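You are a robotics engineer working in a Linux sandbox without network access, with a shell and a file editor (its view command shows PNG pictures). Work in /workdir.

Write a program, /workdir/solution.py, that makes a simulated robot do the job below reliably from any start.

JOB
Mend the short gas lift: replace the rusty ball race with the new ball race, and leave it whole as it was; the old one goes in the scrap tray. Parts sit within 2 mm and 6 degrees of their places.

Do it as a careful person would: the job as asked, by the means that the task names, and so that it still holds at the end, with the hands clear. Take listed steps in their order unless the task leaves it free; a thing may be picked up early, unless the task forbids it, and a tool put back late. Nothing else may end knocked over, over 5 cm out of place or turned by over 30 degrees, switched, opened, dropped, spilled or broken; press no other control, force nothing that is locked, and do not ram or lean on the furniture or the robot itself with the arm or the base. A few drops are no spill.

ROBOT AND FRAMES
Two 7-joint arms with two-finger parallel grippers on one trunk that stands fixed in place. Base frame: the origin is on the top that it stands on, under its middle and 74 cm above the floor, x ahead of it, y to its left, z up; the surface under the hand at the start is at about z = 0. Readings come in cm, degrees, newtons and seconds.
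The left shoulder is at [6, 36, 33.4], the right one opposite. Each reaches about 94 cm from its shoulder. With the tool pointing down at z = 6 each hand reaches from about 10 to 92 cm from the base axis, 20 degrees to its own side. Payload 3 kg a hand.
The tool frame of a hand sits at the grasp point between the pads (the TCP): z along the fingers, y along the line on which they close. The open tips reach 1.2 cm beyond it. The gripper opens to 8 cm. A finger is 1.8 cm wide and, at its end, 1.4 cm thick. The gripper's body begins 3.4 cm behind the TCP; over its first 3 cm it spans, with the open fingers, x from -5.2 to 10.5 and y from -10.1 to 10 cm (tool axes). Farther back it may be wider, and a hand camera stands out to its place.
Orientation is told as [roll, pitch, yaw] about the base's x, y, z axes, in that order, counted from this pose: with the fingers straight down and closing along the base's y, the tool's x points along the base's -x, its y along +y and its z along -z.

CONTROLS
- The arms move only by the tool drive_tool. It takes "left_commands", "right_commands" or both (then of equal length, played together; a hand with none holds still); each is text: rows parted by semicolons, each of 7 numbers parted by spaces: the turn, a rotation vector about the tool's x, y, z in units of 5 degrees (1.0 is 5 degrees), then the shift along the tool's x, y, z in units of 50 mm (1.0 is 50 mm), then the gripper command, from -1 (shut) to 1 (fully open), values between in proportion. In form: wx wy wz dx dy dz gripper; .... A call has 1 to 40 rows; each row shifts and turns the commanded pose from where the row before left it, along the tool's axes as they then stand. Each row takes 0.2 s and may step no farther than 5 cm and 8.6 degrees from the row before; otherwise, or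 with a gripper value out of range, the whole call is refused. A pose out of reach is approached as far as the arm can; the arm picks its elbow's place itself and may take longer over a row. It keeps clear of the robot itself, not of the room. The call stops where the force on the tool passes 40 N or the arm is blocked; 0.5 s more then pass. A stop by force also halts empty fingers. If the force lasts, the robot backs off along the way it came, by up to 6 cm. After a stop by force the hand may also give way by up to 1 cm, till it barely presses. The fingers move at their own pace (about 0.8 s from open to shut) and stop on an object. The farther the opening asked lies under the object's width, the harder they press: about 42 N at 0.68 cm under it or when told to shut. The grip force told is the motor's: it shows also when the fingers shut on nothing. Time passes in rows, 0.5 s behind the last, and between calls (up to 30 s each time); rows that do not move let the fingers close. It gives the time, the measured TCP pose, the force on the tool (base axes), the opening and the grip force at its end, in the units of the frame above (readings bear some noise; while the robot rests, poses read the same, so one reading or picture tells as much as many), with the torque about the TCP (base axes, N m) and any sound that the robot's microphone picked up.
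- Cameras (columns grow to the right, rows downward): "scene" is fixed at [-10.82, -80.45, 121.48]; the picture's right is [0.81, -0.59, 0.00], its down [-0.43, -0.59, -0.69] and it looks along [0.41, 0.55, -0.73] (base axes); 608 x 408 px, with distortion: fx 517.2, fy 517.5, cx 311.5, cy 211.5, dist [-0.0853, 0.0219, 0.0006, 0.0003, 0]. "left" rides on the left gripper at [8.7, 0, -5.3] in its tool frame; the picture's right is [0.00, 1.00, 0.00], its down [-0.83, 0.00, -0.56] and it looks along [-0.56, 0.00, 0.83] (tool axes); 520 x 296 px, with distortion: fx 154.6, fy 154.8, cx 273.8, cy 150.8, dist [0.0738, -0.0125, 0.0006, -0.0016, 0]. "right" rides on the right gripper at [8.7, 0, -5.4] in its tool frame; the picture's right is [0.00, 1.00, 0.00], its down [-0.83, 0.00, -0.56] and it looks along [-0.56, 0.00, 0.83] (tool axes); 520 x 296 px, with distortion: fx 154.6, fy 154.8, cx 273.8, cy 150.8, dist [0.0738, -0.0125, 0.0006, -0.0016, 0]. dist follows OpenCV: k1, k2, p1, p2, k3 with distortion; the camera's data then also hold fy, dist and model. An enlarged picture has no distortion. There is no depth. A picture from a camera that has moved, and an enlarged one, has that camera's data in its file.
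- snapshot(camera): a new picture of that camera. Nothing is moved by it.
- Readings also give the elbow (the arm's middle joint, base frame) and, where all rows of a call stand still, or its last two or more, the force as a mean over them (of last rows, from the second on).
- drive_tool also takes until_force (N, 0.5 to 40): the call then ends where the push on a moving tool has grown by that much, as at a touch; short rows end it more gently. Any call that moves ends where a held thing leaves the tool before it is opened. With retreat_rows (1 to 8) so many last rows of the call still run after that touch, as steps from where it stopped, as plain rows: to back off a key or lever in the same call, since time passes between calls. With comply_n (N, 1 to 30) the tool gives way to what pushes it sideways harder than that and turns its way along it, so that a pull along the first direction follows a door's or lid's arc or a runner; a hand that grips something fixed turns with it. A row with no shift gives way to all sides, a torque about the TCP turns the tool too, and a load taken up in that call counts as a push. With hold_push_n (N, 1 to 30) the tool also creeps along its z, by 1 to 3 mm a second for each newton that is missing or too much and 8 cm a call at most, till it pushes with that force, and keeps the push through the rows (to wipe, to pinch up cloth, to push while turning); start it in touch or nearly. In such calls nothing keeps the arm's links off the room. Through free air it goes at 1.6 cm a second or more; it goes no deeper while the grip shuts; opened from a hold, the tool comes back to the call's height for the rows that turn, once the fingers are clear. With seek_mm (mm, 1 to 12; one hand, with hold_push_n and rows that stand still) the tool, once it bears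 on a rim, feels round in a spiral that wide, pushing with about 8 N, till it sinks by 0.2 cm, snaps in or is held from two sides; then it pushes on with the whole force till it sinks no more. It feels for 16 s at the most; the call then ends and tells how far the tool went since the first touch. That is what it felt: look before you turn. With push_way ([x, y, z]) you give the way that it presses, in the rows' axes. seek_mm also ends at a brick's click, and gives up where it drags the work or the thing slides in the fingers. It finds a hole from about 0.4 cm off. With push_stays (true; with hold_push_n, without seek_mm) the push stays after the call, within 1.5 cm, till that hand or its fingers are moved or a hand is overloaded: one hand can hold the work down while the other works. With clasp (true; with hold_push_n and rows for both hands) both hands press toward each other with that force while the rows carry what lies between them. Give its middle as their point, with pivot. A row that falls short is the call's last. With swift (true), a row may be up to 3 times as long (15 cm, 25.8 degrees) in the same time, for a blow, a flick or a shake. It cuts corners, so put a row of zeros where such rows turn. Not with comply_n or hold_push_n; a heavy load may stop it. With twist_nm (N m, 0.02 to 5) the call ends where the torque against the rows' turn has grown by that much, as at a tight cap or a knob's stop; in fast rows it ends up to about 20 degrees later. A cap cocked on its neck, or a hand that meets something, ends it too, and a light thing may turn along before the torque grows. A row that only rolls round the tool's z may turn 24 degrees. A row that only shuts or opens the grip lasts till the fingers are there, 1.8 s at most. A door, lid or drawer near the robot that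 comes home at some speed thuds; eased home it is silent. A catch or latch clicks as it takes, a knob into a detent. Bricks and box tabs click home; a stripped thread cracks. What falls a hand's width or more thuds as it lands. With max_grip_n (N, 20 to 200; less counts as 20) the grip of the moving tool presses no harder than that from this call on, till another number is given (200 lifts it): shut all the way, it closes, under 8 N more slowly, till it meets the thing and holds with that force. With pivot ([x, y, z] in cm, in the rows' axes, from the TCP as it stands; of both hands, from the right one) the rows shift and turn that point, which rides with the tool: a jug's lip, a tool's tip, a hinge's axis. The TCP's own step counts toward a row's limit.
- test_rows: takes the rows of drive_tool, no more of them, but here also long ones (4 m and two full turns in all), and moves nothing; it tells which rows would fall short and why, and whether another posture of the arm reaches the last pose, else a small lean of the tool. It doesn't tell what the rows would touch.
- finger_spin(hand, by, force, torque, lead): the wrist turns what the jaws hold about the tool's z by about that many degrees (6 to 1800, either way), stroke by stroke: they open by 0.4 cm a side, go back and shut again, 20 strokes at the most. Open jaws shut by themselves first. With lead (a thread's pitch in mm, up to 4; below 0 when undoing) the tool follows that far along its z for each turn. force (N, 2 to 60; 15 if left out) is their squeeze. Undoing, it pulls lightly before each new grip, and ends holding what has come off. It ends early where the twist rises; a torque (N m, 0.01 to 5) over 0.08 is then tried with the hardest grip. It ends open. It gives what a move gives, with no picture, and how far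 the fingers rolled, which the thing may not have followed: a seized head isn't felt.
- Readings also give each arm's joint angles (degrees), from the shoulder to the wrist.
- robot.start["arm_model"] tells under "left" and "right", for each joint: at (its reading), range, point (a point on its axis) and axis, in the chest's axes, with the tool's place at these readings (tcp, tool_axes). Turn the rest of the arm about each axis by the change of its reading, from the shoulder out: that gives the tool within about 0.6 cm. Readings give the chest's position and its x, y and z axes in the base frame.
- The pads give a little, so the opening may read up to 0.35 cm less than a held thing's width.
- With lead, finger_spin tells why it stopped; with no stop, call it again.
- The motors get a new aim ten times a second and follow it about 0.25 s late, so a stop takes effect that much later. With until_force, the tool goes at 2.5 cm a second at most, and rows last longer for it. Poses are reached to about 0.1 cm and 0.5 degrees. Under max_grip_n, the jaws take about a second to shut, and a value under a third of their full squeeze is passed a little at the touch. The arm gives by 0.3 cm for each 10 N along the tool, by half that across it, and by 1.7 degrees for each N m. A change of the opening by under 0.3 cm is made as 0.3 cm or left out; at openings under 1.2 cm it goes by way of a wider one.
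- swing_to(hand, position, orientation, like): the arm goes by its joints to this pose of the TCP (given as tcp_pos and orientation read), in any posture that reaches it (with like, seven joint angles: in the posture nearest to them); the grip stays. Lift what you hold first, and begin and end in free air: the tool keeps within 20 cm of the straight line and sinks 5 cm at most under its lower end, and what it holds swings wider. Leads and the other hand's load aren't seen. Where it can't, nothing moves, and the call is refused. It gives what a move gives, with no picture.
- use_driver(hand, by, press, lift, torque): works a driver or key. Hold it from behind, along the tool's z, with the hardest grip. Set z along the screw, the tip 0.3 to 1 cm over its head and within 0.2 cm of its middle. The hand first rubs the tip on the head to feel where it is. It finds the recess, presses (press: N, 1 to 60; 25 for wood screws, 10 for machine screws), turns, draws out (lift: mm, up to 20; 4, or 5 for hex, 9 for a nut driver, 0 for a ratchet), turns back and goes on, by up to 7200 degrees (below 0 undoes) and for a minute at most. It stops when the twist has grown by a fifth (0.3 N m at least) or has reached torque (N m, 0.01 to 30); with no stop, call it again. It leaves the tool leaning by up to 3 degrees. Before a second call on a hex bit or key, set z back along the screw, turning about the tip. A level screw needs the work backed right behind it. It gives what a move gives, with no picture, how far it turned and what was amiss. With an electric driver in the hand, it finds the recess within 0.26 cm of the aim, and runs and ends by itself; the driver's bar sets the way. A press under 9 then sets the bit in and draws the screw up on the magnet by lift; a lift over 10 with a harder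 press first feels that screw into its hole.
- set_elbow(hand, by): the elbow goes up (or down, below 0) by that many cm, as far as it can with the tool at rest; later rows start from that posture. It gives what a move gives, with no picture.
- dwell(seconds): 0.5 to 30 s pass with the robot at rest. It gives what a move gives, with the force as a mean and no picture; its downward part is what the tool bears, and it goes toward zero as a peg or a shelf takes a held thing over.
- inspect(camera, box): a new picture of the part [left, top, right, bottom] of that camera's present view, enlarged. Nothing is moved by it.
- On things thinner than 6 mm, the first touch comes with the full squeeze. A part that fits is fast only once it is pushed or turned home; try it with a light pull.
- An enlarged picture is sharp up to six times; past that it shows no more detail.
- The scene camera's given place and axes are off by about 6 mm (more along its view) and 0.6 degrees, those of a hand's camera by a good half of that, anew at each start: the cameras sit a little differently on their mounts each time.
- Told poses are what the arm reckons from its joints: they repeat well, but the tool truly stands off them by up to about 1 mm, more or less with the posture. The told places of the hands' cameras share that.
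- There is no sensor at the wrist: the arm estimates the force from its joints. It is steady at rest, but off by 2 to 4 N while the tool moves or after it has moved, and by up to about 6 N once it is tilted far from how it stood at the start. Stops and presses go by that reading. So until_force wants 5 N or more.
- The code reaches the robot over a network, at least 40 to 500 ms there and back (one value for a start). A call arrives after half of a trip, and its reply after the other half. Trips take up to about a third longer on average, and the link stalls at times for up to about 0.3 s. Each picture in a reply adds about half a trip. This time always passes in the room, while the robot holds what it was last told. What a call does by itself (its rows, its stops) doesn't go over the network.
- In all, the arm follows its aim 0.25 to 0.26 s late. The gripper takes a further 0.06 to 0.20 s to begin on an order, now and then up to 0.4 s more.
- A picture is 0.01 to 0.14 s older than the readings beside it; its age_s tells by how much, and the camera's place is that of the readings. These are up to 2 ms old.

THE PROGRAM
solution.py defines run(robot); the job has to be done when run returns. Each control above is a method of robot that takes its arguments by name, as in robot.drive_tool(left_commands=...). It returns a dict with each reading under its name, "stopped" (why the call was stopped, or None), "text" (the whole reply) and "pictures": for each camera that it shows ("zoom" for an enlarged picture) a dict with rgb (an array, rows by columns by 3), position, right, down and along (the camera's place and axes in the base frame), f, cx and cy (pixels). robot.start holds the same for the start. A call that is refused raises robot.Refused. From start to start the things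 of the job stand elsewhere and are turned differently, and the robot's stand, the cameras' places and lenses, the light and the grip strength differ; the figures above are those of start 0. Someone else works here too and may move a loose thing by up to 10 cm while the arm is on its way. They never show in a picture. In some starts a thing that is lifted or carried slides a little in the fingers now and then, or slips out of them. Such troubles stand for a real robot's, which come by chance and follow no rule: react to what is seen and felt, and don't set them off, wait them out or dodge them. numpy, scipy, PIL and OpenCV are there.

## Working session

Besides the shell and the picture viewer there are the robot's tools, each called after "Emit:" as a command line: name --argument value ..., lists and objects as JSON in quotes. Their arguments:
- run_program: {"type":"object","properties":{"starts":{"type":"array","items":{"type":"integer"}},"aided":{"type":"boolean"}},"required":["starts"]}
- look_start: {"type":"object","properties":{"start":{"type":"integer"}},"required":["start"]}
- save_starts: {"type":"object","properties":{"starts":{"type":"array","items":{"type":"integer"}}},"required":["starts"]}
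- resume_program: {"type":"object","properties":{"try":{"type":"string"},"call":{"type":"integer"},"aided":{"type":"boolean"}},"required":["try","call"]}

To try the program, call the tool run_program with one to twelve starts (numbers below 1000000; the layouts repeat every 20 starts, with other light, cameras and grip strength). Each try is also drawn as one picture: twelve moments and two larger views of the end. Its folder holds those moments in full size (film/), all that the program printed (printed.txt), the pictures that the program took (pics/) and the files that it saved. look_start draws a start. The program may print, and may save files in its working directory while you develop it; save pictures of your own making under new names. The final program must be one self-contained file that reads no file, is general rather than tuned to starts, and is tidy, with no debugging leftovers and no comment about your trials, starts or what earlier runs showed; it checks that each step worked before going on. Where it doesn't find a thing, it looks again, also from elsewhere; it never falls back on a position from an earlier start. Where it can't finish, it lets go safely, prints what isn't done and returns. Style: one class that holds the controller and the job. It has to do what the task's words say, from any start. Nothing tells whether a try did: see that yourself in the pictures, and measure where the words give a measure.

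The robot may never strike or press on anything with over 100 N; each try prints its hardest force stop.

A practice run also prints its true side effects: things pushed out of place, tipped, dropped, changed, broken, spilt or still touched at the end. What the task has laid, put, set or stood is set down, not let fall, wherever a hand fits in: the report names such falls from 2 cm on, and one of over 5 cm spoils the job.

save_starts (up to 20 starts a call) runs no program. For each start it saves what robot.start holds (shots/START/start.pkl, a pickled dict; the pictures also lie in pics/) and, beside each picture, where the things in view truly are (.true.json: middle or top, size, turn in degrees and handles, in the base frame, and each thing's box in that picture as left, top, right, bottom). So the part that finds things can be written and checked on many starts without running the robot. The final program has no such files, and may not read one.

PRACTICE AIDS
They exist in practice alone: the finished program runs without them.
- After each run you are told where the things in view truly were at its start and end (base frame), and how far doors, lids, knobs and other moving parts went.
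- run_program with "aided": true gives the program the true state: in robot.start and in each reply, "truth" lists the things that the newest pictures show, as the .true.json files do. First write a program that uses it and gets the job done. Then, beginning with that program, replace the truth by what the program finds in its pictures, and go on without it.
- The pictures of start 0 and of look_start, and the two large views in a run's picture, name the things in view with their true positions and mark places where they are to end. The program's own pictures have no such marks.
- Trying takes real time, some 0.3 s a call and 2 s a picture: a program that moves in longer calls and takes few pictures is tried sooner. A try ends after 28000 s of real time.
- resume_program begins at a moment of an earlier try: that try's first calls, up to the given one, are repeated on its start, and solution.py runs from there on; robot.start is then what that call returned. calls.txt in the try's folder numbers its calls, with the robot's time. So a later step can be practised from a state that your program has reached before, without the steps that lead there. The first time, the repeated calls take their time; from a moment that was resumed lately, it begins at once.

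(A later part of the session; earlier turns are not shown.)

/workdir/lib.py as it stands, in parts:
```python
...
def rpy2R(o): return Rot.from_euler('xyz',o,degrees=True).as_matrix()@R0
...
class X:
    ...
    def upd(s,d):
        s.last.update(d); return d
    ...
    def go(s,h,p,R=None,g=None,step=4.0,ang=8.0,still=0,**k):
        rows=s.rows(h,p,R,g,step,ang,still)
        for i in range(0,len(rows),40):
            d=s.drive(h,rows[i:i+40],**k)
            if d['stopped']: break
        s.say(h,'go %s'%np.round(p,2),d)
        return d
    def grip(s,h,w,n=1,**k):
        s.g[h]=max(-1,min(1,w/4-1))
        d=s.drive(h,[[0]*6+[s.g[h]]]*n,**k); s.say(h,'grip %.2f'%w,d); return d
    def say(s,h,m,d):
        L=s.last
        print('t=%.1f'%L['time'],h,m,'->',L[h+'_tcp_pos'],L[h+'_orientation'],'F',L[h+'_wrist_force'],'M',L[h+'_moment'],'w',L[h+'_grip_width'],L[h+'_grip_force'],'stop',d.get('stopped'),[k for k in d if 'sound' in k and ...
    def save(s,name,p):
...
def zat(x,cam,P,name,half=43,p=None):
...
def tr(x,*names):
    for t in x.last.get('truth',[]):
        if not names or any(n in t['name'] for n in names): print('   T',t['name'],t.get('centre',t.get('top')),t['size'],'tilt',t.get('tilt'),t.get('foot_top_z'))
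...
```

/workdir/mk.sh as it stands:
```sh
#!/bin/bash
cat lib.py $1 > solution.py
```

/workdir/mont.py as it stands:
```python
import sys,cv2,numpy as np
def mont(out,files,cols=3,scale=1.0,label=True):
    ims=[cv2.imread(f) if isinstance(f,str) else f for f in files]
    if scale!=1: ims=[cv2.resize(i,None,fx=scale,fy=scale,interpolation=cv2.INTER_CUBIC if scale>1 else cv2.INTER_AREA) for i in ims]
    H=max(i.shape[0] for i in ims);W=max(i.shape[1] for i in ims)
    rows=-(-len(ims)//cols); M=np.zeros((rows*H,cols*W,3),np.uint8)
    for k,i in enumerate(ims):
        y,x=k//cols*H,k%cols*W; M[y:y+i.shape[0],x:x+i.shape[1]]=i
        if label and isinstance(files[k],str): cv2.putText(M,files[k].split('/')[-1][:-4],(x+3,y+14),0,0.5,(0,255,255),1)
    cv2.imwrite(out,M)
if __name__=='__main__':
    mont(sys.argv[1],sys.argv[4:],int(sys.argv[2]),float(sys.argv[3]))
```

```bash
cd /workdir; R=runs/005_start0; grep -v -e 'leaflet' -e 'scrap' -e 'kit board' -e 'clamped' -e 'new ball' $R/printed.txt | cut -c1-190 | head -110; python3 mont.py v/a.png 3 1 $R/fs.png $R/fs1.png $R/fs2.png $R/fs3.png $R/[a-p]_*.png
```

```text
t=3.2 right go [ 45 -38  40] -> [45.0, -38.02, 39.98] [-0.3, -56.0, 90.5] F [0.1, -1.0, 4.5] M [-0.38, -0.02, 0.26] w 7.99 0.0 stop None []
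t=5.0 left go [ 45 -12  40] -> [44.98, -12.01, 39.95] [0.2, 0.0, 0.2] F [2.2, 1.5, 0.8] M [-0.03, 0.23, 0.07] w 7.99 0.1 stop None []
t=6.5 right go [ 45 -26  37] -> [44.97, -25.99, 36.97] [0.0, -56.0, 90.1] F [1.0, -1.5, 4.0] M [-0.23, 0.07, 0.3] w 7.99 0.1 stop None []
t=11.3 left go [ 45 -12  40] -> [44.96, -12.04, 39.97] [-0.1, 0.0, -90.0] F [0.5, 0.4, -0.2] M [0.04, 0.09, -0.09] w 1.96 0.0 stop None []
t=13.6 right go [ 45 -45  40] -> [44.99, -45.0, 40.06] [-0.2, -56.0, 90.1] F [0.5, 2.3, 3.2] M [-0.5, 0.18, 0.24] w 7.99 0.1 stop None []
t=16.9 right go [ 35 -65  42] -> [35.03, -64.97, 42.01] [0.1, 0.0, 0.0] F [0.2, 2.0, 2.1] M [-0.23, 0.07, -0.14] w 7.99 0.1 stop None []
t=20.1 left go [ 32. -22.  30.] -> [31.99, -21.97, 29.98] [-0.2, -0.1, 0.2] F [0.5, 1.1, 1.1] M [0.0, 0.07, 0.12] w 4.37 0.0 stop None []
t=21.3 left go [ 32.  -22.   22.7] -> [32.01, -21.99, 22.7] [0.0, 0.1, -0.3] F [1.6, 0.9, 0.0] M [-0.06, 0.18, 0.06] w 4.37 0.0 stop None []
t=22.9 left grip 0.00 -> [32.01, -21.92, 22.7] [0.0, 0.1, -0.3] F [1.2, 3.6, -0.1] M [-0.07, 0.15, 0.06] w 2.29 42.1 stop None []
t=25.2 left go [ 32.  -22.   23.7] -> [32.04, -22.08, 23.62] [0.0, 0.1, -0.3] F [0.8, 0.6, -0.1] M [0.01, 0.16, 0.22] w 2.29 41.9 stop None []
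], [0.0, 0.0, 1.0]]
heard: pop
t=27.1 left go [ 32. -22.  27.] -> [32.02, -21.97, 27.14] [0.0, 0.1, -0.3] F [0.9, 0.6, 1.1] M [-0.14, 0.07, 0.12] w 2.29 41.6 stop None []
t=31.1 left go [22 15 27] -> [22.74, 12.06, 26.57] [-0.1, 0.2, -0.3] F [0.7, -0.2, 0.3] M [0.03, 0.04, 0.01] w 2.29 42.2 stop stopped in row 10 (left hand): the arm was blocked (forearm on s
t=33.9 left go [22 15  4] -> [22.05, 15.03, 3.98] [-0.1, 0.1, -0.3] F [1.0, 0.1, 1.4] M [0.08, 0.04, 0.16] w 2.29 42.5 stop None []
t=36.0 left go [22 15  1] -> [21.95, 15.01, 1.47] [-0.1, 0.1, -0.3] F [0.6, 0.2, 0.8] M [0.02, 0.02, 0.19] w 2.29 42.0 stop stopped in row 6 (left hand): the force on the tool changed by as 
   T retaining cap [22.0, 15.0, 0.8] [2.4, 2.4, 1.5] tilt 0 [0.0, 1.5]
t=37.2 left grip 4.00 -> [21.95, 15.01, 1.46] [-0.1, 0.1, -0.3] F [0.6, 0.2, 0.9] M [0.03, 0.03, 0.19] w 4.0 0.0 stop None []
t=39.8 left go [22 15 27] -> [22.0, 15.01, 27.11] [-0.3, 0.0, -0.2] F [1.7, 1.0, 1.5] M [-0.04, 0.11, 0.02] w 4.0 0.1 stop None []
t=42.6 left go [ 32. -22.  27.] -> [31.88, -22.03, 26.75] [0.4, 0.0, -0.2] F [0.6, 1.4, 1.0] M [-0.17, 0.18, 0.07] w 4.0 0.2 stop None []
t=44.0 left grip 3.70 -> [31.96, -22.03, 26.69] [0.2, 0.0, -0.1] F [0.0, 1.0, 0.6] M [-0.15, 0.08, 0.06] w 3.7 0.0 stop None []
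t=45.1 left go [ 32.  -22.   22.5] -> [32.03, -22.01, 22.54] [0.3, 0.0, -0.1] F [0.0, 0.3, 1.5] M [-0.11, -0.02, 0.01] w 3.7 0.0 stop None []
t=46.3 left go [ 32.  -22.   22.5] -> [32.0, -22.01, 22.57] [-0.2, 0.3, -0.1] F [0.0, -0.2, 0.8] M [-0.04, -0.05, 0.01] w 3.7 0.2 stop None []
t=49.3 left go [ 32. -22.  21.] -> [31.96, -22.0, 21.69] [-0.1, 0.3, -0.1] F [0.3, -0.5, 1.5] M [-0.01, 0.06, 0.13] w 3.7 0.0 stop stopped in row 12 (left hand): the force on the tool change
t=50.6 left go [ 32.  -22.   22.6] -> [32.0, -22.0, 22.56] [-0.2, 0.3, -0.1] F [1.6, -0.3, 0.7] M [-0.06, 0.12, -0.08] w 3.7 0.0 stop None []
t=51.5 left go [ 32.   -22.    22.05] -> [32.01, -21.96, 22.07] [-0.1, -0.2, 0.3] F [0.7, -0.1, -0.7] M [-0.07, 0.02, 0.0] w 3.7 0.0 stop None []
t=52.6 left go [ 32.   -22.    22.05] -> [31.98, -21.97, 22.08] [-0.1, -0.1, -0.2] F [1.1, -0.1, 0.4] M [0.01, 0.1, -0.04] w 3.7 0.0 stop None []
t=53.8 left grip 0.00 -> [31.94, -21.98, 22.05] [0.0, -0.1, -0.2] F [0.3, 1.6, 0.0] M [0.1, 0.15, -0.04] w 2.66 41.5 stop None []
   T nylon washer [32.0, -22.1, 20.6] [3.4, 3.4, 0.3] tilt 0 [20.4, 20.8]
   T end washer [32.0, -22.0, 21.0] [2.8, 2.8, 0.4] tilt 0 [20.7, 21.2]
t=55.7 left go [ 32. -22.  24.] -> [32.07, -22.09, 24.07] [-0.1, -0.1, -0.2] F [0.8, 0.1, 0.7] M [0.02, 0.16, -0.1] w 2.66 42.0 stop None []
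   T nylon washer [32.0, -22.0, 20.6] [3.4, 3.4, 0.3] tilt 0 [20.5, 20.8]
   T end washer [32.2, -22.1, 23.0] [2.8, 2.8, 0.4] tilt 0 [22.8, 23.2]
t=57.2 left go [ 32. -22.  27.] -> [32.02, -21.99, 26.95] [-0.1, -0.1, -0.3] F [1.6, 0.8, -0.3] M [-0.09, 0.15, -0.07] w 2.66 41.8 stop None []
t=59.5 left go [22  8 27] -> [21.94, 7.97, 27.06] [-0.1, -0.1, -0.2] F [0.7, 0.2, 0.3] M [0.01, -0.07, -0.05] w 2.66 42.0 stop None []
t=61.4 left go [22  8  4] -> [21.81, 8.07, 4.01] [-0.1, -0.1, -0.3] F [0.3, 0.6, 0.4] M [0.1, -0.05, 0.18] w 2.66 42.0 stop None []
   T nylon washer [32.0, -22.0, 20.6] [3.4, 3.4, 0.3] tilt 0 [20.5, 20.8]
   T end washer [21.9, 8.0, 2.9] [2.8, 2.8, 0.4] tilt 0 [2.7, 3.1]
t=64.1 left go [22  8  1] -> [21.99, 7.98, 2.15] [0.0, -0.1, -0.2] F [0.7, 0.3, 1.1] M [0.01, 0.08, 0.12] w 2.66 42.4 stop stopped in row 6 (left hand): the force on the tool changed by as m
   T nylon washer [32.0, -22.0, 20.6] [3.4, 3.4, 0.3] tilt 0 [20.5, 20.8]
   T end washer [22.1, 8.0, 1.1] [2.8, 2.8, 0.4] tilt 0 [0.9, 1.3]
t=65.6 left grip 4.00 -> [21.99, 7.97, 2.15] [-0.1, -0.1, -0.2] F [0.8, 0.4, 1.3] M [0.01, 0.08, 0.13] w 3.96 0.1 stop None []
t=67.7 left go [22  8 27] -> [22.05, 8.03, 26.99] [-0.2, -0.1, -0.2] F [0.2, 0.5, -0.5] M [-0.01, 0.0, -0.02] w 3.96 0.1 stop None []
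t=70.0 left go [ 32. -22.  27.] -> [32.11, -21.97, 26.88] [0.5, 0.4, 0.3] F [1.6, 0.5, 0.4] M [0.02, 0.21, 0.03] w 3.96 0.0 stop None []
t=71.5 left grip 4.20 -> [32.21, -21.98, 26.86] [0.2, 0.4, 0.3] F [0.9, 0.3, 1.0] M [-0.04, 0.13, 0.03] w 4.25 0.0 stop None []
t=72.6 left go [ 32.  -22.   22.6] -> [31.91, -21.97, 22.61] [0.3, 0.4, 0.3] F [0.5, -0.8, 0.5] M [0.16, 0.04, 0.22] w 4.25 0.0 stop None []
t=73.5 left go [ 32.   -22.    21.72] -> [32.07, -22.05, 21.73] [-0.1, 0.0, -0.2] F [0.5, -0.4, 0.5] M [0.0, 0.05, 0.02] w 4.25 0.0 stop None []
t=74.7 left go [ 32.   -22.    21.72] -> [31.99, -21.99, 21.73] [-0.1, 0.0, -0.2] F [0.7, 0.1, 0.5] M [0.01, 0.07, 0.03] w 4.25 0.0 stop None []
t=76.3 left grip 0.00 -> [31.99, -21.98, 21.74] [0.0, -0.1, 0.2] F [1.9, 0.2, 1.9] M [0.01, 0.19, 0.07] w 3.26 41.8 stop None []
   T nylon washer [32.0, -22.0, 20.6] [3.4, 3.4, 0.3] tilt 0 [20.5, 20.8]
   T end washer [22.1, 7.9, 1.1] [2.8, 2.8, 0.4] tilt 0 [0.9, 1.3]
t=78.4 left go [ 32. -22.  24.] -> [31.96, -22.02, 23.92] [0.0, -0.1, 0.2] F [1.6, 0.2, 0.4] M [0.03, 0.17, -0.16] w 3.26 41.7 stop None []
   T nylon washer [32.0, -22.1, 22.8] [3.4, 3.4, 0.3] tilt 0 [22.7, 23.0]
   T end washer [22.1, 7.9, 1.1] [2.8, 2.8, 0.4] tilt 0 [0.9, 1.3]
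t=79.9 left go [ 32. -22.  27.] -> [32.0, -21.99, 27.05] [0.0, -0.1, 0.2] F [0.2, 0.1, 0.9] M [-0.05, 0.05, -0.06] w 3.26 42.3 stop None []
t=82.0 left go [22  1 27] -> [22.0, 1.02, 26.97] [0.0, 0.0, 0.2] F [0.6, 0.4, 0.4] M [0.02, -0.01, 0.12] w 3.26 42.0 stop None []
t=83.9 left go [22  1  4] -> [22.17, 1.08, 4.01] [0.0, -0.1, 0.2] F [0.2, 0.7, 2.0] M [-0.05, -0.02, 0.03] w 3.26 41.5 stop None []
t=85.9 left go [22  1  1] -> [22.06, 1.01, 2.14] [0.0, -0.1, 0.3] F [0.3, 0.5, 0.8] M [-0.12, 0.04, 0.09] w 3.26 41.9 stop stopped in row 6 (left hand): the force on the tool changed by as m
   T thrust washer [32.0, -22.0, 20.0] [2.5, 2.5, 0.3] tilt 0 [19.9, 20.2]
   T nylon washer [22.1, 1.0, 1.1] [3.4, 3.4, 0.3] tilt 0 [0.9, 1.2]
   T end washer [22.1, 7.9, 1.1] [2.8, 2.8, 0.4] tilt 0 [0.9, 1.3]
t=87.6 left grip 4.50 -> [22.04, 1.01, 2.14] [0.0, -0.1, 0.2] F [-0.1, 0.6, 0.7] M [-0.14, 0.03, 0.09] w 4.48 0.0 stop None []
t=89.7 left go [22  1 27] -> [21.88, 0.98, 27.01] [0.0, -0.1, 0.2] F [3.0, 0.4, 0.3] M [0.0, 0.34, -0.04] w 4.48 0.1 stop None []
t=91.9 left go [ 32. -22.  27.] -> [31.9, -22.03, 26.96] [0.4, -0.3, -0.2] F [1.1, 0.8, 0.8] M [-0.06, 0.25, -0.04] w 6.77 0.0 stop None []
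t=93.8 left go [ 32.  -22.   19.5] -> [32.09, -22.03, 19.49] [-0.3, -0.1, -0.2] F [0.3, 0.9, 1.1] M [-0.21, 0.14, 0.14] w 6.77 0.0 stop None []
t=94.9 left go [ 32.  -22.   19.5] -> [31.93, -22.07, 19.5] [0.0, 0.3, 0.3] F [0.9, 0.8, 1.5] M [-0.11, 0.2, 0.09] w 6.77 0.0 stop None []
t=96.7 left grip 0.00 -> [31.93, -22.03, 19.52] [0.1, 0.4, 0.3] F [0.8, 0.5, 1.6] M [-0.07, 0.18, 0.1] w 4.77 41.6 stop None []
t=98.8 left go [ 32. -22.  24.] -> [32.04, -21.94, 24.06] [0.1, 0.3, 0.4] F [0.6, -0.1, -0.8] M [-0.03, -0.01, 0.0] w 4.77 41.6 stop None []
t=100.5 left go [ 32. -22.  33.] -> [32.02, -22.02, 32.97] [0.1, 0.4, 0.3] F [0.0, 0.0, -2.1] M [0.05, 0.15, -0.05] w 4.77 41.8 stop None []
   T thrust washer [32.1, -22.0, 33.5] [2.5, 2.5, 0.3] tilt 0 [33.4, 33.7]
   T outer tube [32.1, -22.1, 29.0] [5.0, 5.0, 10.0] tilt 0 [24.0, 34.0]
   T nylon washer [22.1, 0.9, 1.1] [3.4, 3.4, 0.3] tilt 0 [0.9, 1.2]
   T end washer [22.1, 7.9, 1.1] [2.8, 2.8, 0.4] tilt 0 [0.9, 1.3]
   T retaining cap [22.0, 15.0, 0.8] [2.4, 2.4, 1.5] tilt 0 [0.0, 1.5]
t=104.2 left go [42 20 33] -> [41.94, 20.07, 32.95] [0.0, 0.4, 0.3] F [0.6, -0.4, -1.1] M [0.12, 0.15, -0.02] w 4.77 42.3 stop None []
t=106.3 left go [42 20 12] -> [42.11, 19.95, 12.07] [0.1, 0.3, 0.3] F [1.0, 0.4, -1.5] M [-0.03, 0.11, -0.02] w 4.77 42.3 stop None []
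t=108.7 left go [42 20  7] -> [42.06, 19.97, 8.99] [0.1, 0.4, 0.3] F [0.3, 1.1, -1.6] M [-0.03, 0.08, 0.13] w 4.77 41.9 stop stopped in row 8 (left hand): the force on the tool changed by as
   T outer tube [42.2, 19.9, 5.0] [5.0, 5.0, 10.0] tilt 0 [0.0, 10.0]
t=110.0 left grip 8.00 -> [42.06, 19.98, 8.99] [0.1, 0.4, 0.3] F [0.4, 0.9, 0.4] M [0.01, 0.07, 0.14] w 7.99 0.0 stop None []
t=112.2 left go [42 20 28] -> [41.91, 20.01, 27.98] [0.0, 0.3, 0.2] F [1.3, 0.9, 1.3] M [-0.06, 0.06, 0.02] w 7.99 0.1 stop None []
t=115.9 left go [ 32. -22.  28.] -> [32.09, -21.99, 28.14] [0.1, -0.1, 0.0] F [1.3, 0.7, 0.4] M [-0.08, 0.17, -0.01] w 4.0 0.0 stop None []
   T rubber bumper [32.0, -22.0, 18.5] [2.2, 2.2, 1.2] tilt 0 [17.9, 19.1]
   T thrust washer [32.0, -22.0, 19.3] [2.5, 2.5, 0.3] tilt 0 [19.1, 19.4]
   T thrust washer [42.1, 20.0, 0.2] [2.5, 2.5, 0.3] tilt 0 [0.0, 0.3]
   T outer tube [42.2, 20.0, 5.0] [5.0, 5.0, 10.0] tilt 0 [0.0, 10.0]
   T nylon washer [22.1, 0.9, 1.1] [3.4, 3.4, 0.3] tilt 0 [0.9, 1.2]
   T end washer [22.1, 7.9, 1.1] [2.8, 2.8, 0.4] tilt 0 [0.9, 1.3]
   T retaining cap [22.0, 15.0, 0.8] [2.4, 2.4, 1.5] tilt 0 [0.0, 1.5]
   T rusty ball race [32.0, -22.0, 19.7] [2.5, 2.5, 0.5] tilt 0 [19.4, 19.9]
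t=117.3 left go [ 28. -22.  23.] -> [28.02, -22.04, 22.93] [0.1, -0.1, 0.0] F [0.3, 0.4, -0.2] M [-0.02, 0.03, 0.11] w 4.0 0.0 stop None []
t=120.0 left go [ 26. -22.  23.] -> [26.34, -21.97, 22.97] [-0.1, -31.6, 0.3] F [1.5, 0.6, -0.1] M [-0.07, 0.28, 0.03] w 4.0 0.0 stop None []
   T rubber bumper [32.0, -22.0, 18.5] [2.2, 2.2, 1.2] tilt 0 [17.9, 19.1]
   T thrust washer [32.0, -22.0, 19.3] [2.5, 2.5, 0.3] tilt 0 [19.1, 19.4]
   T thrust washer [42.1, 20.0, 0.2] [2.5, 2.5, 0.3] tilt 0 [0.0, 0.3]
   T outer tube [42.2, 20.0, 5.0] [5.0, 5.0, 10.0] tilt 0 [0.0, 10.0]
   T nylon washer [22.1, 0.9, 1.1] [3.4, 3.4, 0.3] tilt 0 [0.9, 1.2]
   T end washer [22.1, 7.9, 1.1] [2.8, 2.8, 0.4] tilt 0 [0.9, 1.3]
   T retaining cap [22.0, 15.0, 0.8] [2.4, 2.4, 1.5] tilt 0 [0.0, 1.5]
   T rusty ball race [32.0, -22.0, 19.7] [2.5, 2.5, 0.5] tilt 0 [19.4, 19.9]
t=122.7 left go [ 32. -22.  28.] -> [32.04, -22.02, 28.0] [-0.2, 0.1, -0.3] F [0.8, 0.0, 0.1] M [-0.1, 0.23, 0.04] w 4.0 0.0 stop None []
```

View /workdir/v/a.png

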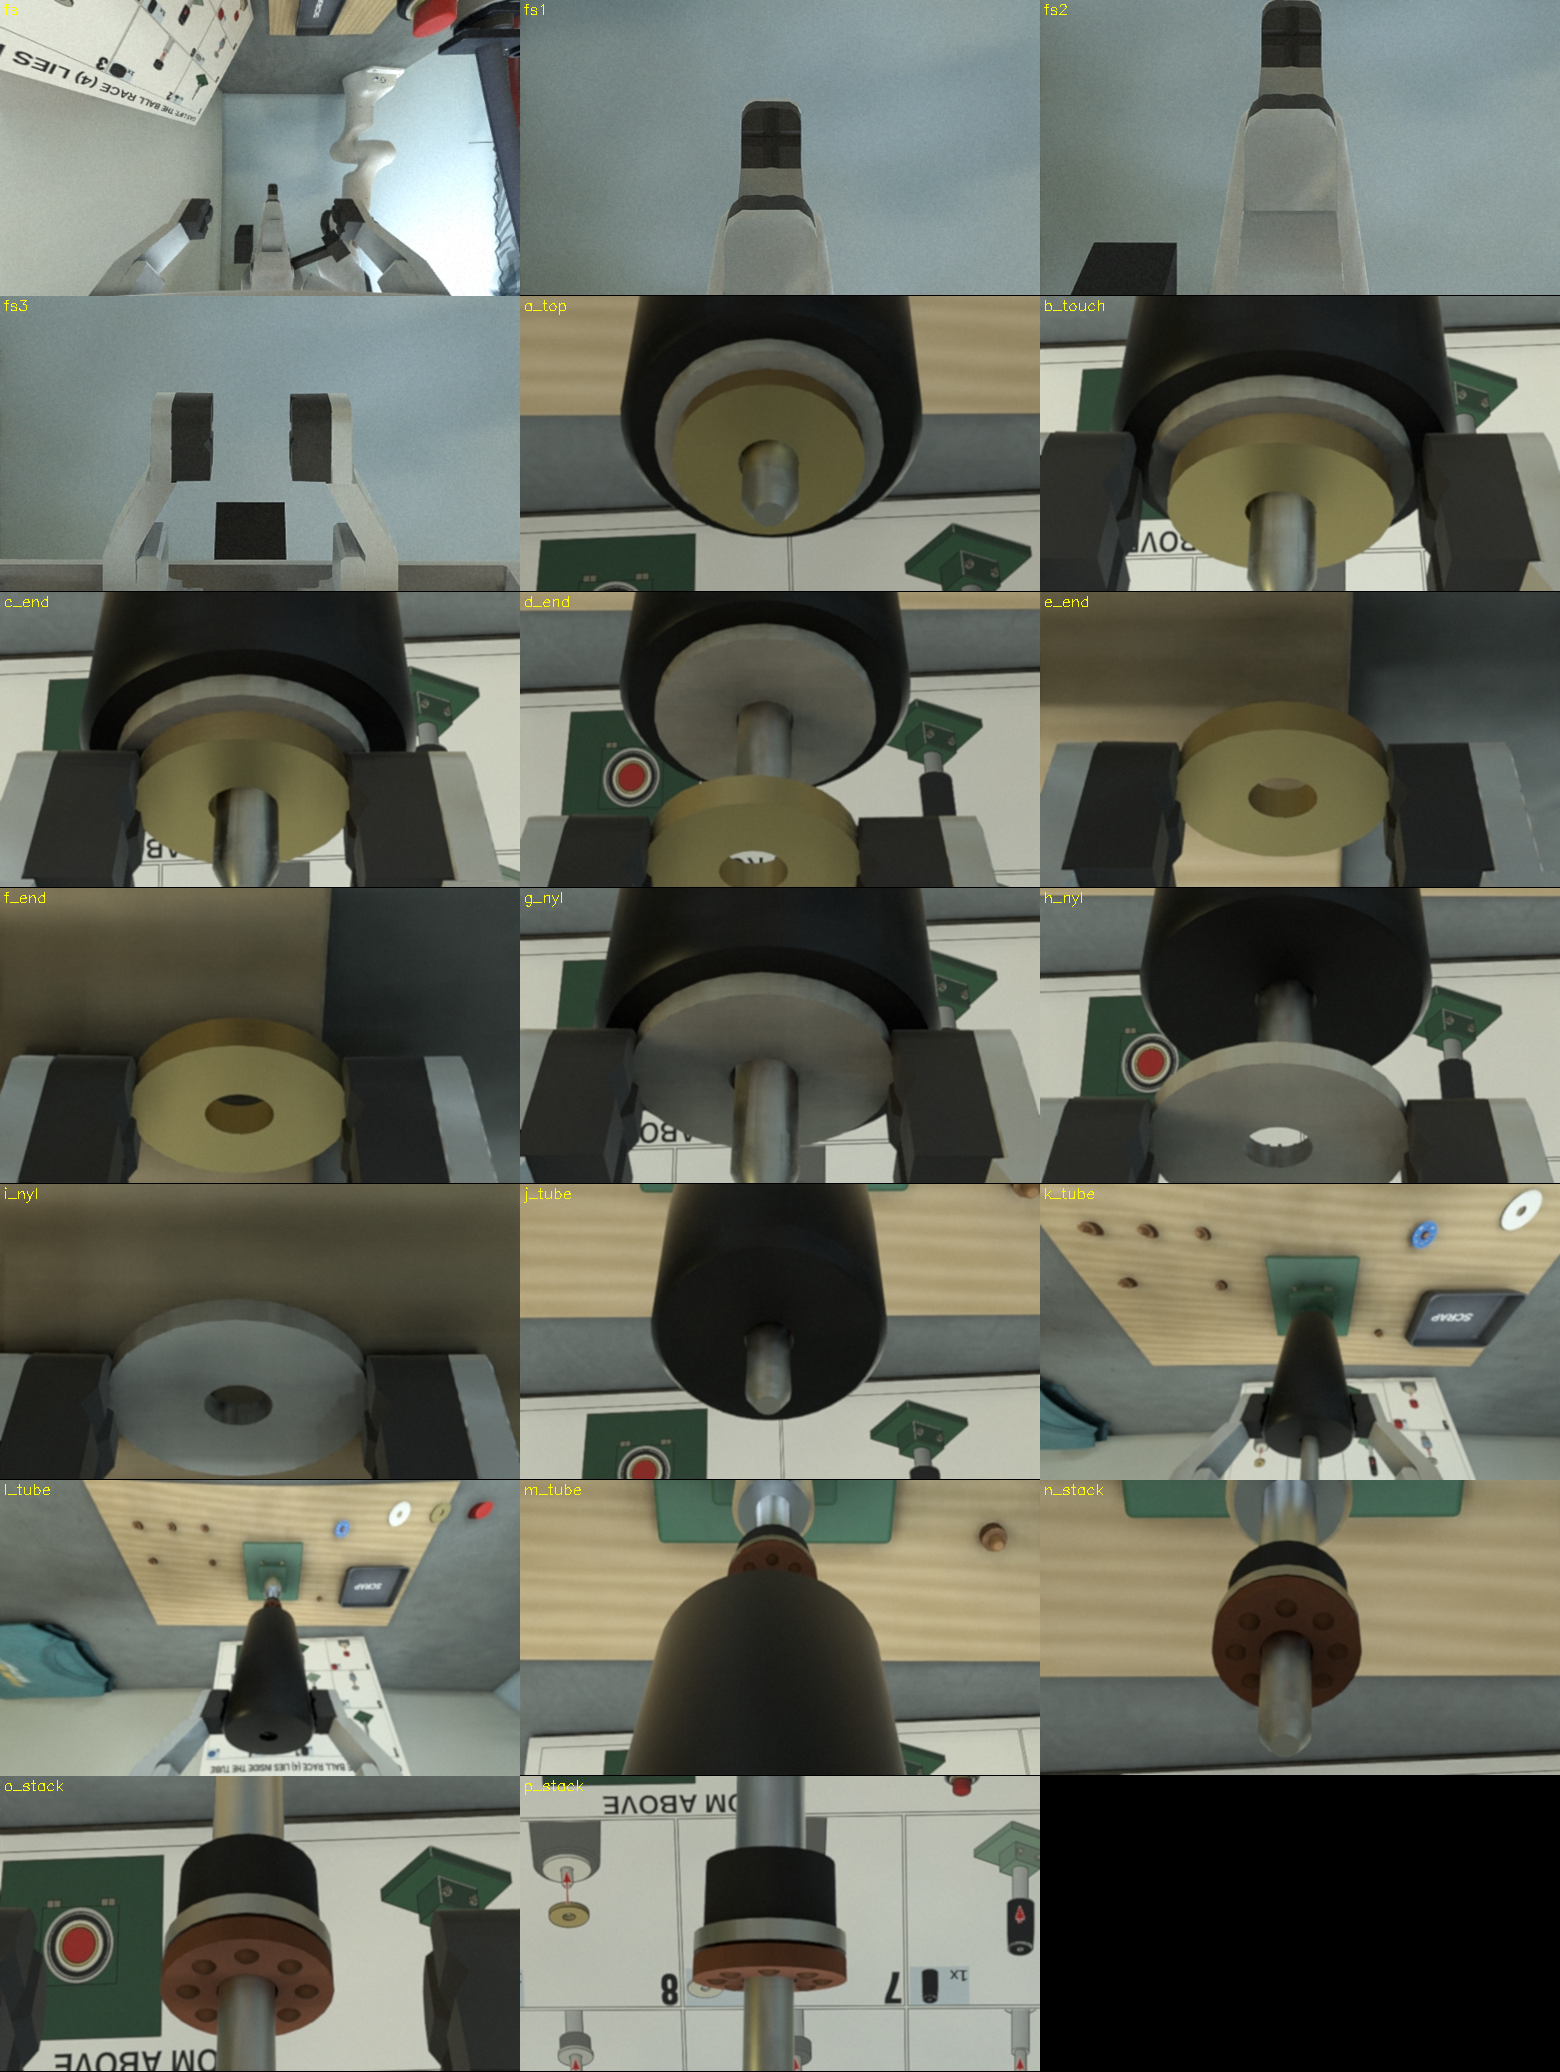

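```bash
cd /workdir; R=runs/005_start0; grep -n 'blocked' $R/printed.txt; grep -n 'heard' $R/printed.txt; cat $R/calls.txt | tr '\n' ';'
```

```text
14:t=31.1 left go [22 15 27] -> [22.74, 12.06, 26.57] [-0.1, 0.2, -0.3] F [0.7, -0.2, 0.3] M [0.03, 0.04, 0.01] w 2.29 42.2 stop stopped in row 10 (left hand): the arm was blocked (forearm on something outside); the commanded pose is now the measured one []
12:heard: pop
1 3.2 s drive_tool;2 5.0 s drive_tool;3 6.5 s drive_tool;4 6.7 s inspect;5 7.1 s inspect;6 7.5 s snapshot;7 11.3 s drive_tool;8 11.6 s inspect;9 13.6 s drive_tool;10 16.9 s drive_tool;11 20.1 s drive_tool;12 21.3 s drive_tool;13 22.9 s drive_tool;14 25.2 s drive_tool;15 27.1 s drive_tool;16 27.3 s inspect;17 31.1 s drive_tool;18 33.9 s drive_tool;19 36.0 s drive_tool;20 37.2 s drive_tool;21 39.8 s drive_tool;22 42.6 s drive_tool;23 44.0 s drive_tool;24 45.1 s drive_tool;25 46.3 s drive_tool;26 49.3 s drive_tool;27 49.5 s inspect;28 50.6 s drive_tool;29 51.5 s drive_tool;30 52.6 s drive_tool;31 53.8 s drive_tool;32 54.0 s inspect;33 55.7 s drive_tool;34 55.9 s inspect;35 57.2 s drive_tool;36 59.5 s drive_tool;37 61.4 s drive_tool;38 61.6 s inspect;39 64.1 s drive_tool;40 64.3 s inspect;41 65.6 s drive_tool;42 67.7 s drive_tool;43 70.0 s drive_tool;44 71.5 s drive_tool;45 72.6 s drive_tool;46 73.5 s drive_tool;47 74.7 s drive_tool;48 76.3 s drive_tool;49 76.5 s inspect;50 78.4 s drive_tool;51 78.6 s inspect;52 79.9 s drive_tool;53 82.0 s drive_tool;54 83.9 s drive_tool;55 85.9 s drive_tool;56 86.2 s inspect;57 87.6 s drive_tool;58 89.7 s drive_tool;59 91.9 s drive_tool;60 92.1 s inspect;61 93.8 s drive_tool;62 94.9 s drive_tool;63 96.7 s drive_tool;64 97.0 s snapshot;65 98.8 s drive_tool;66 100.5 s drive_tool;67 100.8 s snapshot;68 101.1 s inspect;69 104.2 s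 drive_tool;70 106.3 s drive_tool;71 108.7 s drive_tool;72 110.0 s drive_tool;73 112.2 s drive_tool;74 115.9 s drive_tool;75 116.1 s inspect;76 117.3 s drive_tool;77 117.6 s inspect;78 120.0 s drive_tool;79 120.2 s inspect;80 122.7 s drive_tool;
```

View /workdir/runs/005_start0/film.png

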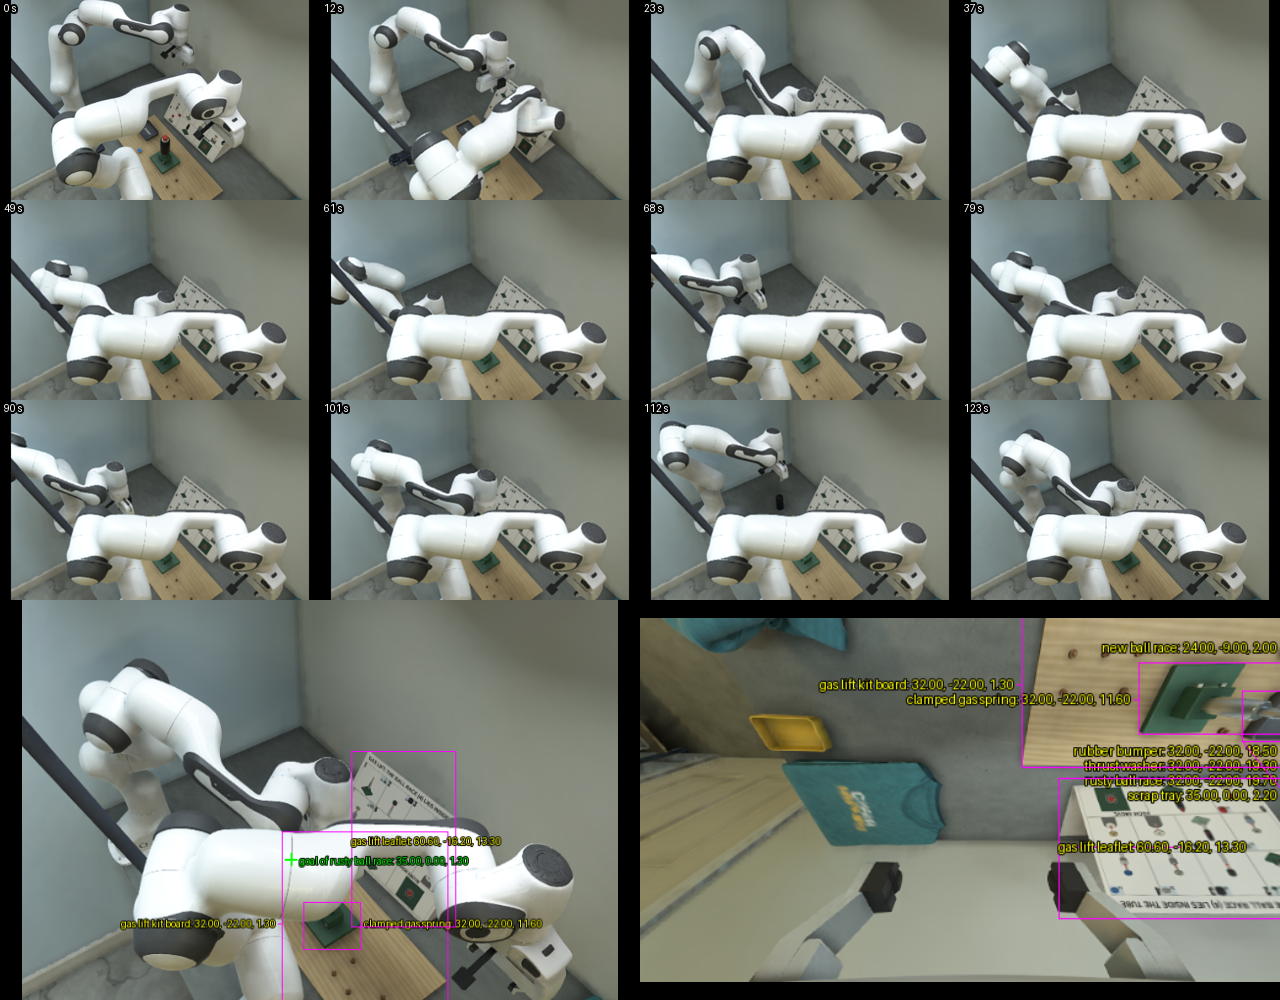

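```bash
cd /workdir; python3 - <<'EOF'
s=open('lib.py').read()
s=s.replace("""'stop',d.get('stopped'),[k for k in d if 'sound' in k and print(d[k])],flush=True)""","""'E',L[h+'_elbow'],'stop',(d.get('stopped') or '')[:150],[l for l in d['text'].split('\\n') if l.startswith('heard')],flush=True)""")
open('lib.py','w').write(s)
EOF
cat > e5.py <<'EOF'
def run(robot):
    x=X(robot); h='left'; D=rpy2R([0,0,0]); x.g[h]=-1
    A=np.array([32,-22,0.])
    for i in range(8):
        d=x.upd(robot.dwell(seconds=15)); x.say(h,'dwell',d); tr(x,'thrust','tube')
    x.go(h,[42,15,33]); tr(x,'thrust','tube')
    x.go(h,[42,15,11]); tr(x,'thrust','tube')
    for z in (10,9.5,9.3,9.15,9.05,8.95,8.85,8.75):
        x.go(h,[42,15,z],step=0.1); tr(x,'thrust','tube')
    d=x.upd(robot.dwell(seconds=10)); x.say(h,'dwell',d); tr(x,'thrust','tube')
    x.grip(h,6.5); tr(x,'thrust','tube')
    for i in range(8):
        d=x.upd(robot.dwell(seconds=1+i)); x.say(h,'dwell',d); tr(x,'thrust','tube')
    x.go(h,[42,15,16]); zat(x,h,[42,15,10],'top'); tr(x,'thrust','tube')
EOF
./mk.sh e5.py
```

```text
(no output)
```

Emit:
resume_program --try "005_start0" --call 68 --aided true

```text
start 0: the program ran to its end; ended at 301 s after 30 calls; force stops 0; side effects: none; picture: runs/006_start0/film.png
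truly, at the start (base frame, cm): new ball race middle [24.0, -9.0, 2.0], turned -90.0 degrees; outer tube middle [32.0, -22.0, 15.5], turned -90.0 degrees; nylon washer middle [32.0, -22.0, 20.6], turned -90.0 degrees; end washer middle [32.0, -22.0, 21.0], turned -90.0 degrees; retaining cap middle [32.0, -22.0, 22.0], turned -90.0 degrees; lift scrap top [35.0, 0.0, 1.3], turned -90.0 degrees; gas lift leaflet middle [60.6, -16.2, 13.3], turned -87.0 degrees
truly, at the end (base frame, cm): rubber bumper middle [32.0, -22.0, 18.5], turned -90.0 degrees; thrust washer middle [32.0, -22.0, 19.3], turned -90.0 degrees; new ball race middle [24.0, -9.0, 2.0], turned -90.0 degrees; thrust washer middle [37.8, -37.2, 1.1], turned -71.0 degrees; outer tube middle [42.3, 14.9, 5.0], turned -90.0 degrees; rusty ball race middle [32.0, -22.0, 19.7], turned -90.0 degrees; scrap tray middle [35.0, 0.0, 2.2], turned -90.0 degrees; gas lift leaflet middle [60.6, -16.2, 13.3], turned -87.0 degrees; clamped gas spring middle [32.0, -22.0, 11.6], turned -90.0 degrees; gas lift kit board middle [32.0, -22.0, 1.3], turned -90.0 degrees
E [12.42, 22.09, 62.29] stop  []
   T thrust washer [32.0, -22.0, 19.3] [2.5, 2.5, 0.3] tilt 0 [19.1, 19.4]
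   T outer tube [42.3, 14.9, 5.0] [5.0, 5.0, 10.0] tilt 0 [0.0, 10.0]
t=261.6 left dwell -> [42.23, 14.91, 8.98] [0.0, -0.5, 0.3] F [0.2, -0.9, -0.5] M [0.04, 0.08, 0.11] w 6.51 0.1 E [12.42, 22.09, 62.29] stop  []
   T thrust washer [32.0, -22.0, 19.3] [2.5, 2.5, 0.3] tilt 0 [19.1, 19.4]
   T outer tube [42.3, 14.9, 5.0] [5.0, 5.0, 10.0] tilt 0 [0.0, 10.0]
t=265.3 left dwell -> [42.23, 14.91, 8.98] [0.0, -0.5, 0.3] F [0.2, -1.0, -0.5] M [0.05, 0.09, 0.1] w 6.51 0.1 E [12.42, 22.09, 62.29] stop  []
   T thrust washer [32.0, -22.0, 19.3] [2.5, 2.5, 0.3] tilt 0 [19.1, 19.4]
   T outer tube [42.3, 14.9, 5.0] [5.0, 5.0, 10.0] tilt 0 [0.0, 10.0]
t=270.0 left dwell -> [42.23, 14.91, 8.98] [0.0, -0.5, 0.3] F [0.2, -0.9, -0.4] M [0.05, 0.09, 0.1] w 6.51 0.1 E [12.42, 22.09, 62.29] stop  []
   T thrust washer [32.0, -22.0, 19.3] [2.5, 2.5, 0.3] tilt 0 [19.1, 19.4]
   T outer tube [42.3, 14.9, 5.0] [5.0, 5.0, 10.0] tilt 0 [0.0, 10.0]
t=275.8 left dwell -> [42.23, 14.91, 8.98] [0.0, -0.5, 0.3] F [0.1, -0.9, -0.4] M [0.04, 0.08, 0.12] w 6.51 0.0 E [12.42, 22.09, 62.29] stop  []
   T thrust washer [32.0, -22.0, 19.3] [2.5, 2.5, 0.3] tilt 0 [19.1, 19.4]
   T outer tube [42.3, 14.9, 5.0] [5.0, 5.0, 10.0] tilt 0 [0.0, 10.0]
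t=282.5 left dwell -> [42.23, 14.91, 8.98] [0.0, -0.5, 0.3] F [0.2, -1.0, -0.4] M [0.05, 0.1, 0.11] w 6.51 0.0 E [12.42, 22.09, 62.29] stop  []
   T thrust washer [32.0, -22.0, 19.3] [2.5, 2.5, 0.3] tilt 0 [19.1, 19.4]
   T outer tube [42.3, 14.9, 5.0] [5.0, 5.0, 10.0] tilt 0 [0.0, 10.0]
t=290.2 left dwell -> [42.23, 14.91, 8.98] [0.0, -0.5, 0.3] F [0.1, -1.0, -0.4] M [0.06, 0.09, 0.11] w 6.51 0.1 E [12.42, 22.09, 62.29] stop  []
   T thrust washer [32.0, -22.0, 19.3] [2.5, 2.5, 0.3] tilt 0 [19.1, 19.4]
   T outer tube [42.3, 14.9, 5.0] [5.0, 5.0, 10.0] tilt 0 [0.0, 10.0]
t=299.0 left dwell -> [42.23, 14.91, 8.98] [0.0, -0.5, 0.3] F [0.2, -0.9, -0.4] M [0.04, 0.1, 0.11] w 6.51 0.0 E [12.42, 22.09, 62.29] stop  []
   T thrust washer [32.0, -22.0, 19.3] [2.5, 2.5, 0.3] tilt 0 [19.1, 19.4]
   T outer tube [42.3, 14.9, 5.0] [5.0, 5.0, 10.0] tilt 0 [0.0, 10.0]
t=300.4 left go [42 15 16] -> [41.81, 15.16, 15.48] [0.0, 0.1, 0.3] F [1.1, 0.4, 0.7] M [0.07, 0.16, -0.12] w 6.51 0.1 E [6.48, 24.39, 63.89] stop  []
   T thrust washer [32.0, -22.0, 19.3] [2.5, 2.5, 0.3] tilt 0 [19.1, 19.4]
   T outer tube [42.3, 14.9, 5.0] [5.0, 5.0, 10.0] tilt 0 [0.0, 10.0]
```

```bash
cd /workdir; R=runs/006_start0; cut -c1-200 $R/printed.txt | head -50; grep -n heard $R/printed.txt
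```

```text
t=117.0 left dwell -> [31.98, -22.03, 32.97] [0.1, 0.4, 0.3] F [0.0, 0.1, -1.9] M [0.04, 0.14, -0.05] w 4.77 41.5 E [0.61, 14.02, 57.0] stop  []
   T thrust washer [32.0, -22.0, 19.3] [2.5, 2.5, 0.3] tilt 0 [19.1, 19.4]
   T outer tube [32.1, -22.1, 28.9] [5.0, 5.0, 10.0] tilt 0 [23.9, 33.9]
t=132.7 left dwell -> [31.99, -22.03, 32.97] [0.1, 0.4, 0.3] F [0.1, 0.0, -1.9] M [0.04, 0.15, -0.05] w 4.77 42.2 E [0.61, 14.02, 57.0] stop  []
   T thrust washer [32.0, -22.0, 19.3] [2.5, 2.5, 0.3] tilt 0 [19.1, 19.4]
   T outer tube [32.1, -22.1, 28.9] [5.0, 5.0, 10.0] tilt 0 [23.9, 33.9]
t=148.4 left dwell -> [31.99, -22.03, 32.97] [0.1, 0.4, 0.3] F [0.0, 0.2, -1.8] M [0.02, 0.15, -0.05] w 4.81 42.3 E [0.61, 14.02, 57.0] stop  ['heard: thud, thud']
   T thrust washer [32.0, -22.0, 19.3] [2.5, 2.5, 0.3] tilt 0 [19.1, 19.4]
   T outer tube [32.1, -22.1, 28.9] [5.0, 5.0, 10.0] tilt 0 [23.9, 34.0]
t=164.2 left dwell -> [31.99, -22.03, 32.97] [0.1, 0.4, 0.3] F [0.0, 0.1, -1.8] M [0.02, 0.13, -0.06] w 4.81 42.6 E [0.61, 14.02, 57.0] stop  []
   T thrust washer [32.0, -22.0, 19.3] [2.5, 2.5, 0.3] tilt 0 [19.1, 19.4]
   T outer tube [32.1, -22.1, 28.9] [5.0, 5.0, 10.0] tilt 0 [23.9, 34.0]
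t=179.9 left dwell -> [31.99, -22.03, 32.97] [0.1, 0.4, 0.3] F [0.0, -0.1, -1.8] M [0.04, 0.14, -0.05] w 4.81 41.8 E [0.61, 14.02, 57.0] stop  []
   T thrust washer [32.0, -22.0, 19.3] [2.5, 2.5, 0.3] tilt 0 [19.1, 19.4]
   T outer tube [32.1, -22.1, 28.9] [5.0, 5.0, 10.0] tilt 0 [23.9, 34.0]
t=195.6 left dwell -> [31.98, -22.03, 32.97] [0.1, 0.4, 0.3] F [0.0, -0.1, -1.9] M [0.04, 0.13, -0.06] w 4.81 41.9 E [0.61, 14.02, 57.0] stop  []
   T thrust washer [32.0, -22.0, 19.3] [2.5, 2.5, 0.3] tilt 0 [19.1, 19.4]
   T outer tube [32.1, -22.1, 28.9] [5.0, 5.0, 10.0] tilt 0 [23.9, 33.9]
t=211.3 left dwell -> [31.99, -22.03, 32.97] [0.1, 0.4, 0.3] F [0.0, -0.2, -1.9] M [0.05, 0.13, -0.07] w 4.81 42.2 E [0.61, 14.02, 57.0] stop  []
   T thrust washer [32.0, -22.0, 19.3] [2.5, 2.5, 0.3] tilt 0 [19.1, 19.4]
   T outer tube [32.1, -22.1, 28.9] [5.0, 5.0, 10.0] tilt 0 [23.9, 34.0]
t=227.1 left dwell -> [31.99, -22.03, 32.97] [0.1, 0.4, 0.3] F [0.0, -0.3, -1.9] M [0.06, 0.15, -0.08] w 4.81 42.1 E [0.61, 14.02, 57.0] stop  []
   T thrust washer [32.0, -22.0, 19.3] [2.5, 2.5, 0.3] tilt 0 [19.1, 19.4]
   T outer tube [32.1, -22.1, 28.9] [5.0, 5.0, 10.0] tilt 0 [23.9, 33.9]
t=230.0 left go [42 15 33] -> [42.0, 15.03, 32.92] [0.1, 0.4, 0.4] F [2.0, -0.2, -0.9] M [0.03, 0.16, -0.08] w 4.81 41.5 E [-3.91, 24.8, 62.5] stop  []
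   T thrust washer [32.0, -22.0, 19.3] [2.5, 2.5, 0.3] tilt 0 [19.1, 19.4]
   T outer tube [42.1, 15.0, 28.9] [5.0, 5.0, 10.0] tilt 0 [23.9, 33.9]
t=232.2 left go [42 15 11] -> [42.13, 14.96, 11.03] [0.0, 0.1, 0.4] F [0.9, 0.0, -1.4] M [0.02, 0.15, 0.18] w 4.81 42.0 E [11.8, 24.61, 63.49] stop  []
   T thrust washer [32.0, -22.0, 19.3] [2.5, 2.5, 0.3] tilt 0 [19.1, 19.4]
   T outer tube [42.3, 14.9, 7.0] [5.0, 5.0, 10.0] tilt 0 [2.0, 12.0]
t=235.2 left go [42 15 10] -> [41.98, 14.95, 10.04] [0.0, 0.2, 0.4] F [0.7, 0.0, -1.3] M [0.03, 0.09, 0.0] w 4.81 42.1 E [12.02, 23.51, 63.0] stop  []
   T thrust washer [32.0, -22.0, 19.3] [2.5, 2.5, 0.3] tilt 0 [19.1, 19.4]
   T outer tube [42.1, 14.9, 6.0] [5.0, 5.0, 10.0] tilt 0 [1.0, 11.0]
t=237.1 left go [42.  15.   9.5] -> [42.0, 15.0, 9.53] [0.1, 0.1, 0.4] F [0.8, 0.4, -0.4] M [-0.07, 0.09, 0.07] w 4.81 41.5 E [12.19, 22.91, 62.7] stop  []
   T thrust washer [32.0, -22.0, 19.3] [2.5, 2.5, 0.3] tilt 0 [19.1, 19.4]
   T outer tube [42.1, 15.0, 5.5] [5.0, 5.0, 10.0] tilt 0 [0.5, 10.5]
t=238.4 left go [42.  15.   9.3] -> [41.98, 15.02, 9.29] [0.0, 0.1, 0.4] F [1.1, -0.1, 0.3] M [-0.02, 0.17, 0.08] w 4.81 42.0 E [12.31, 22.59, 62.49] stop  []
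   T thrust washer [32.0, -22.0, 19.3] [2.5, 2.5, 0.3] tilt 0 [19.1, 19.4]
   T outer tube [42.1, 15.0, 5.3] [5.0, 5.0, 10.0] tilt 0 [0.3, 10.3]
t=239.5 left go [42.   15.    9.15] -> [41.96, 15.03, 9.16] [0.0, 0.1, 0.4] F [0.7, 0.0, 0.2] M [-0.03, 0.17, 0.15] w 4.81 42.0 E [12.31, 22.51, 62.51] stop  []
   T thrust washer [32.0, -22.0, 19.3] [2.5, 2.5, 0.3] tilt 0 [19.1, 19.4]
   T outer tube [42.1, 15.0, 5.2] [5.0, 5.0, 10.0] tilt 0 [0.1, 10.2]
t=240.7 left go [42.   15.    9.05] -> [42.01, 14.96, 9.07] [0.1, 0.2, 0.4] F [1.6, 0.1, -0.9] M [0.0, 0.24, 0.17] w 4.81 42.2 E [12.4, 22.3, 62.39] stop  []
   T thrust washer [32.0, -22.0, 19.3] [2.5, 2.5, 0.3] tilt 0 [19.1, 19.4]
   T outer tube [42.2, 14.9, 5.0] [5.0, 5.0, 10.0] tilt 0 [0.0, 10.1]
t=241.8 left go [42.   15.    8.95] -> [42.03, 14.96, 9.04] [0.0, 0.3, 0.3] F [0.5, -0.5, 3.3] M [0.19, 0.3, 0.12] w 4.81 41.8 E [12.4, 22.29, 62.31] stop  []
   T thrust washer [32.0, -22.0, 19.3] [2.5, 2.5, 0.3] tilt 0 [19.1, 19.4]
   T outer tube [42.2, 14.9, 5.0] [5.0, 5.0, 10.0] tilt 0 [0.0, 10.0]
t=242.9 left go [42.   15.    8.85] -> [42.05, 14.96, 9.04] [0.0, 0.3, 0.3] F [1.3, -0.3, 11.4] M [0.02, 0.43, 0.12] w 4.81 42.0 E [12.4, 22.29, 62.31] stop  []
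   T thrust washer [32.0, -22.0, 19.3] [2.5, 2.5, 0.3] tilt 0 [19.1, 19.4]
7:t=148.4 left dwell -> [31.99, -22.03, 32.97] [0.1, 0.4, 0.3] F [0.0, 0.2, -1.8] M [0.02, 0.15, -0.05] w 4.81 42.3 E [0.61, 14.02, 57.0] stop  ['heard: thud, thud']
```

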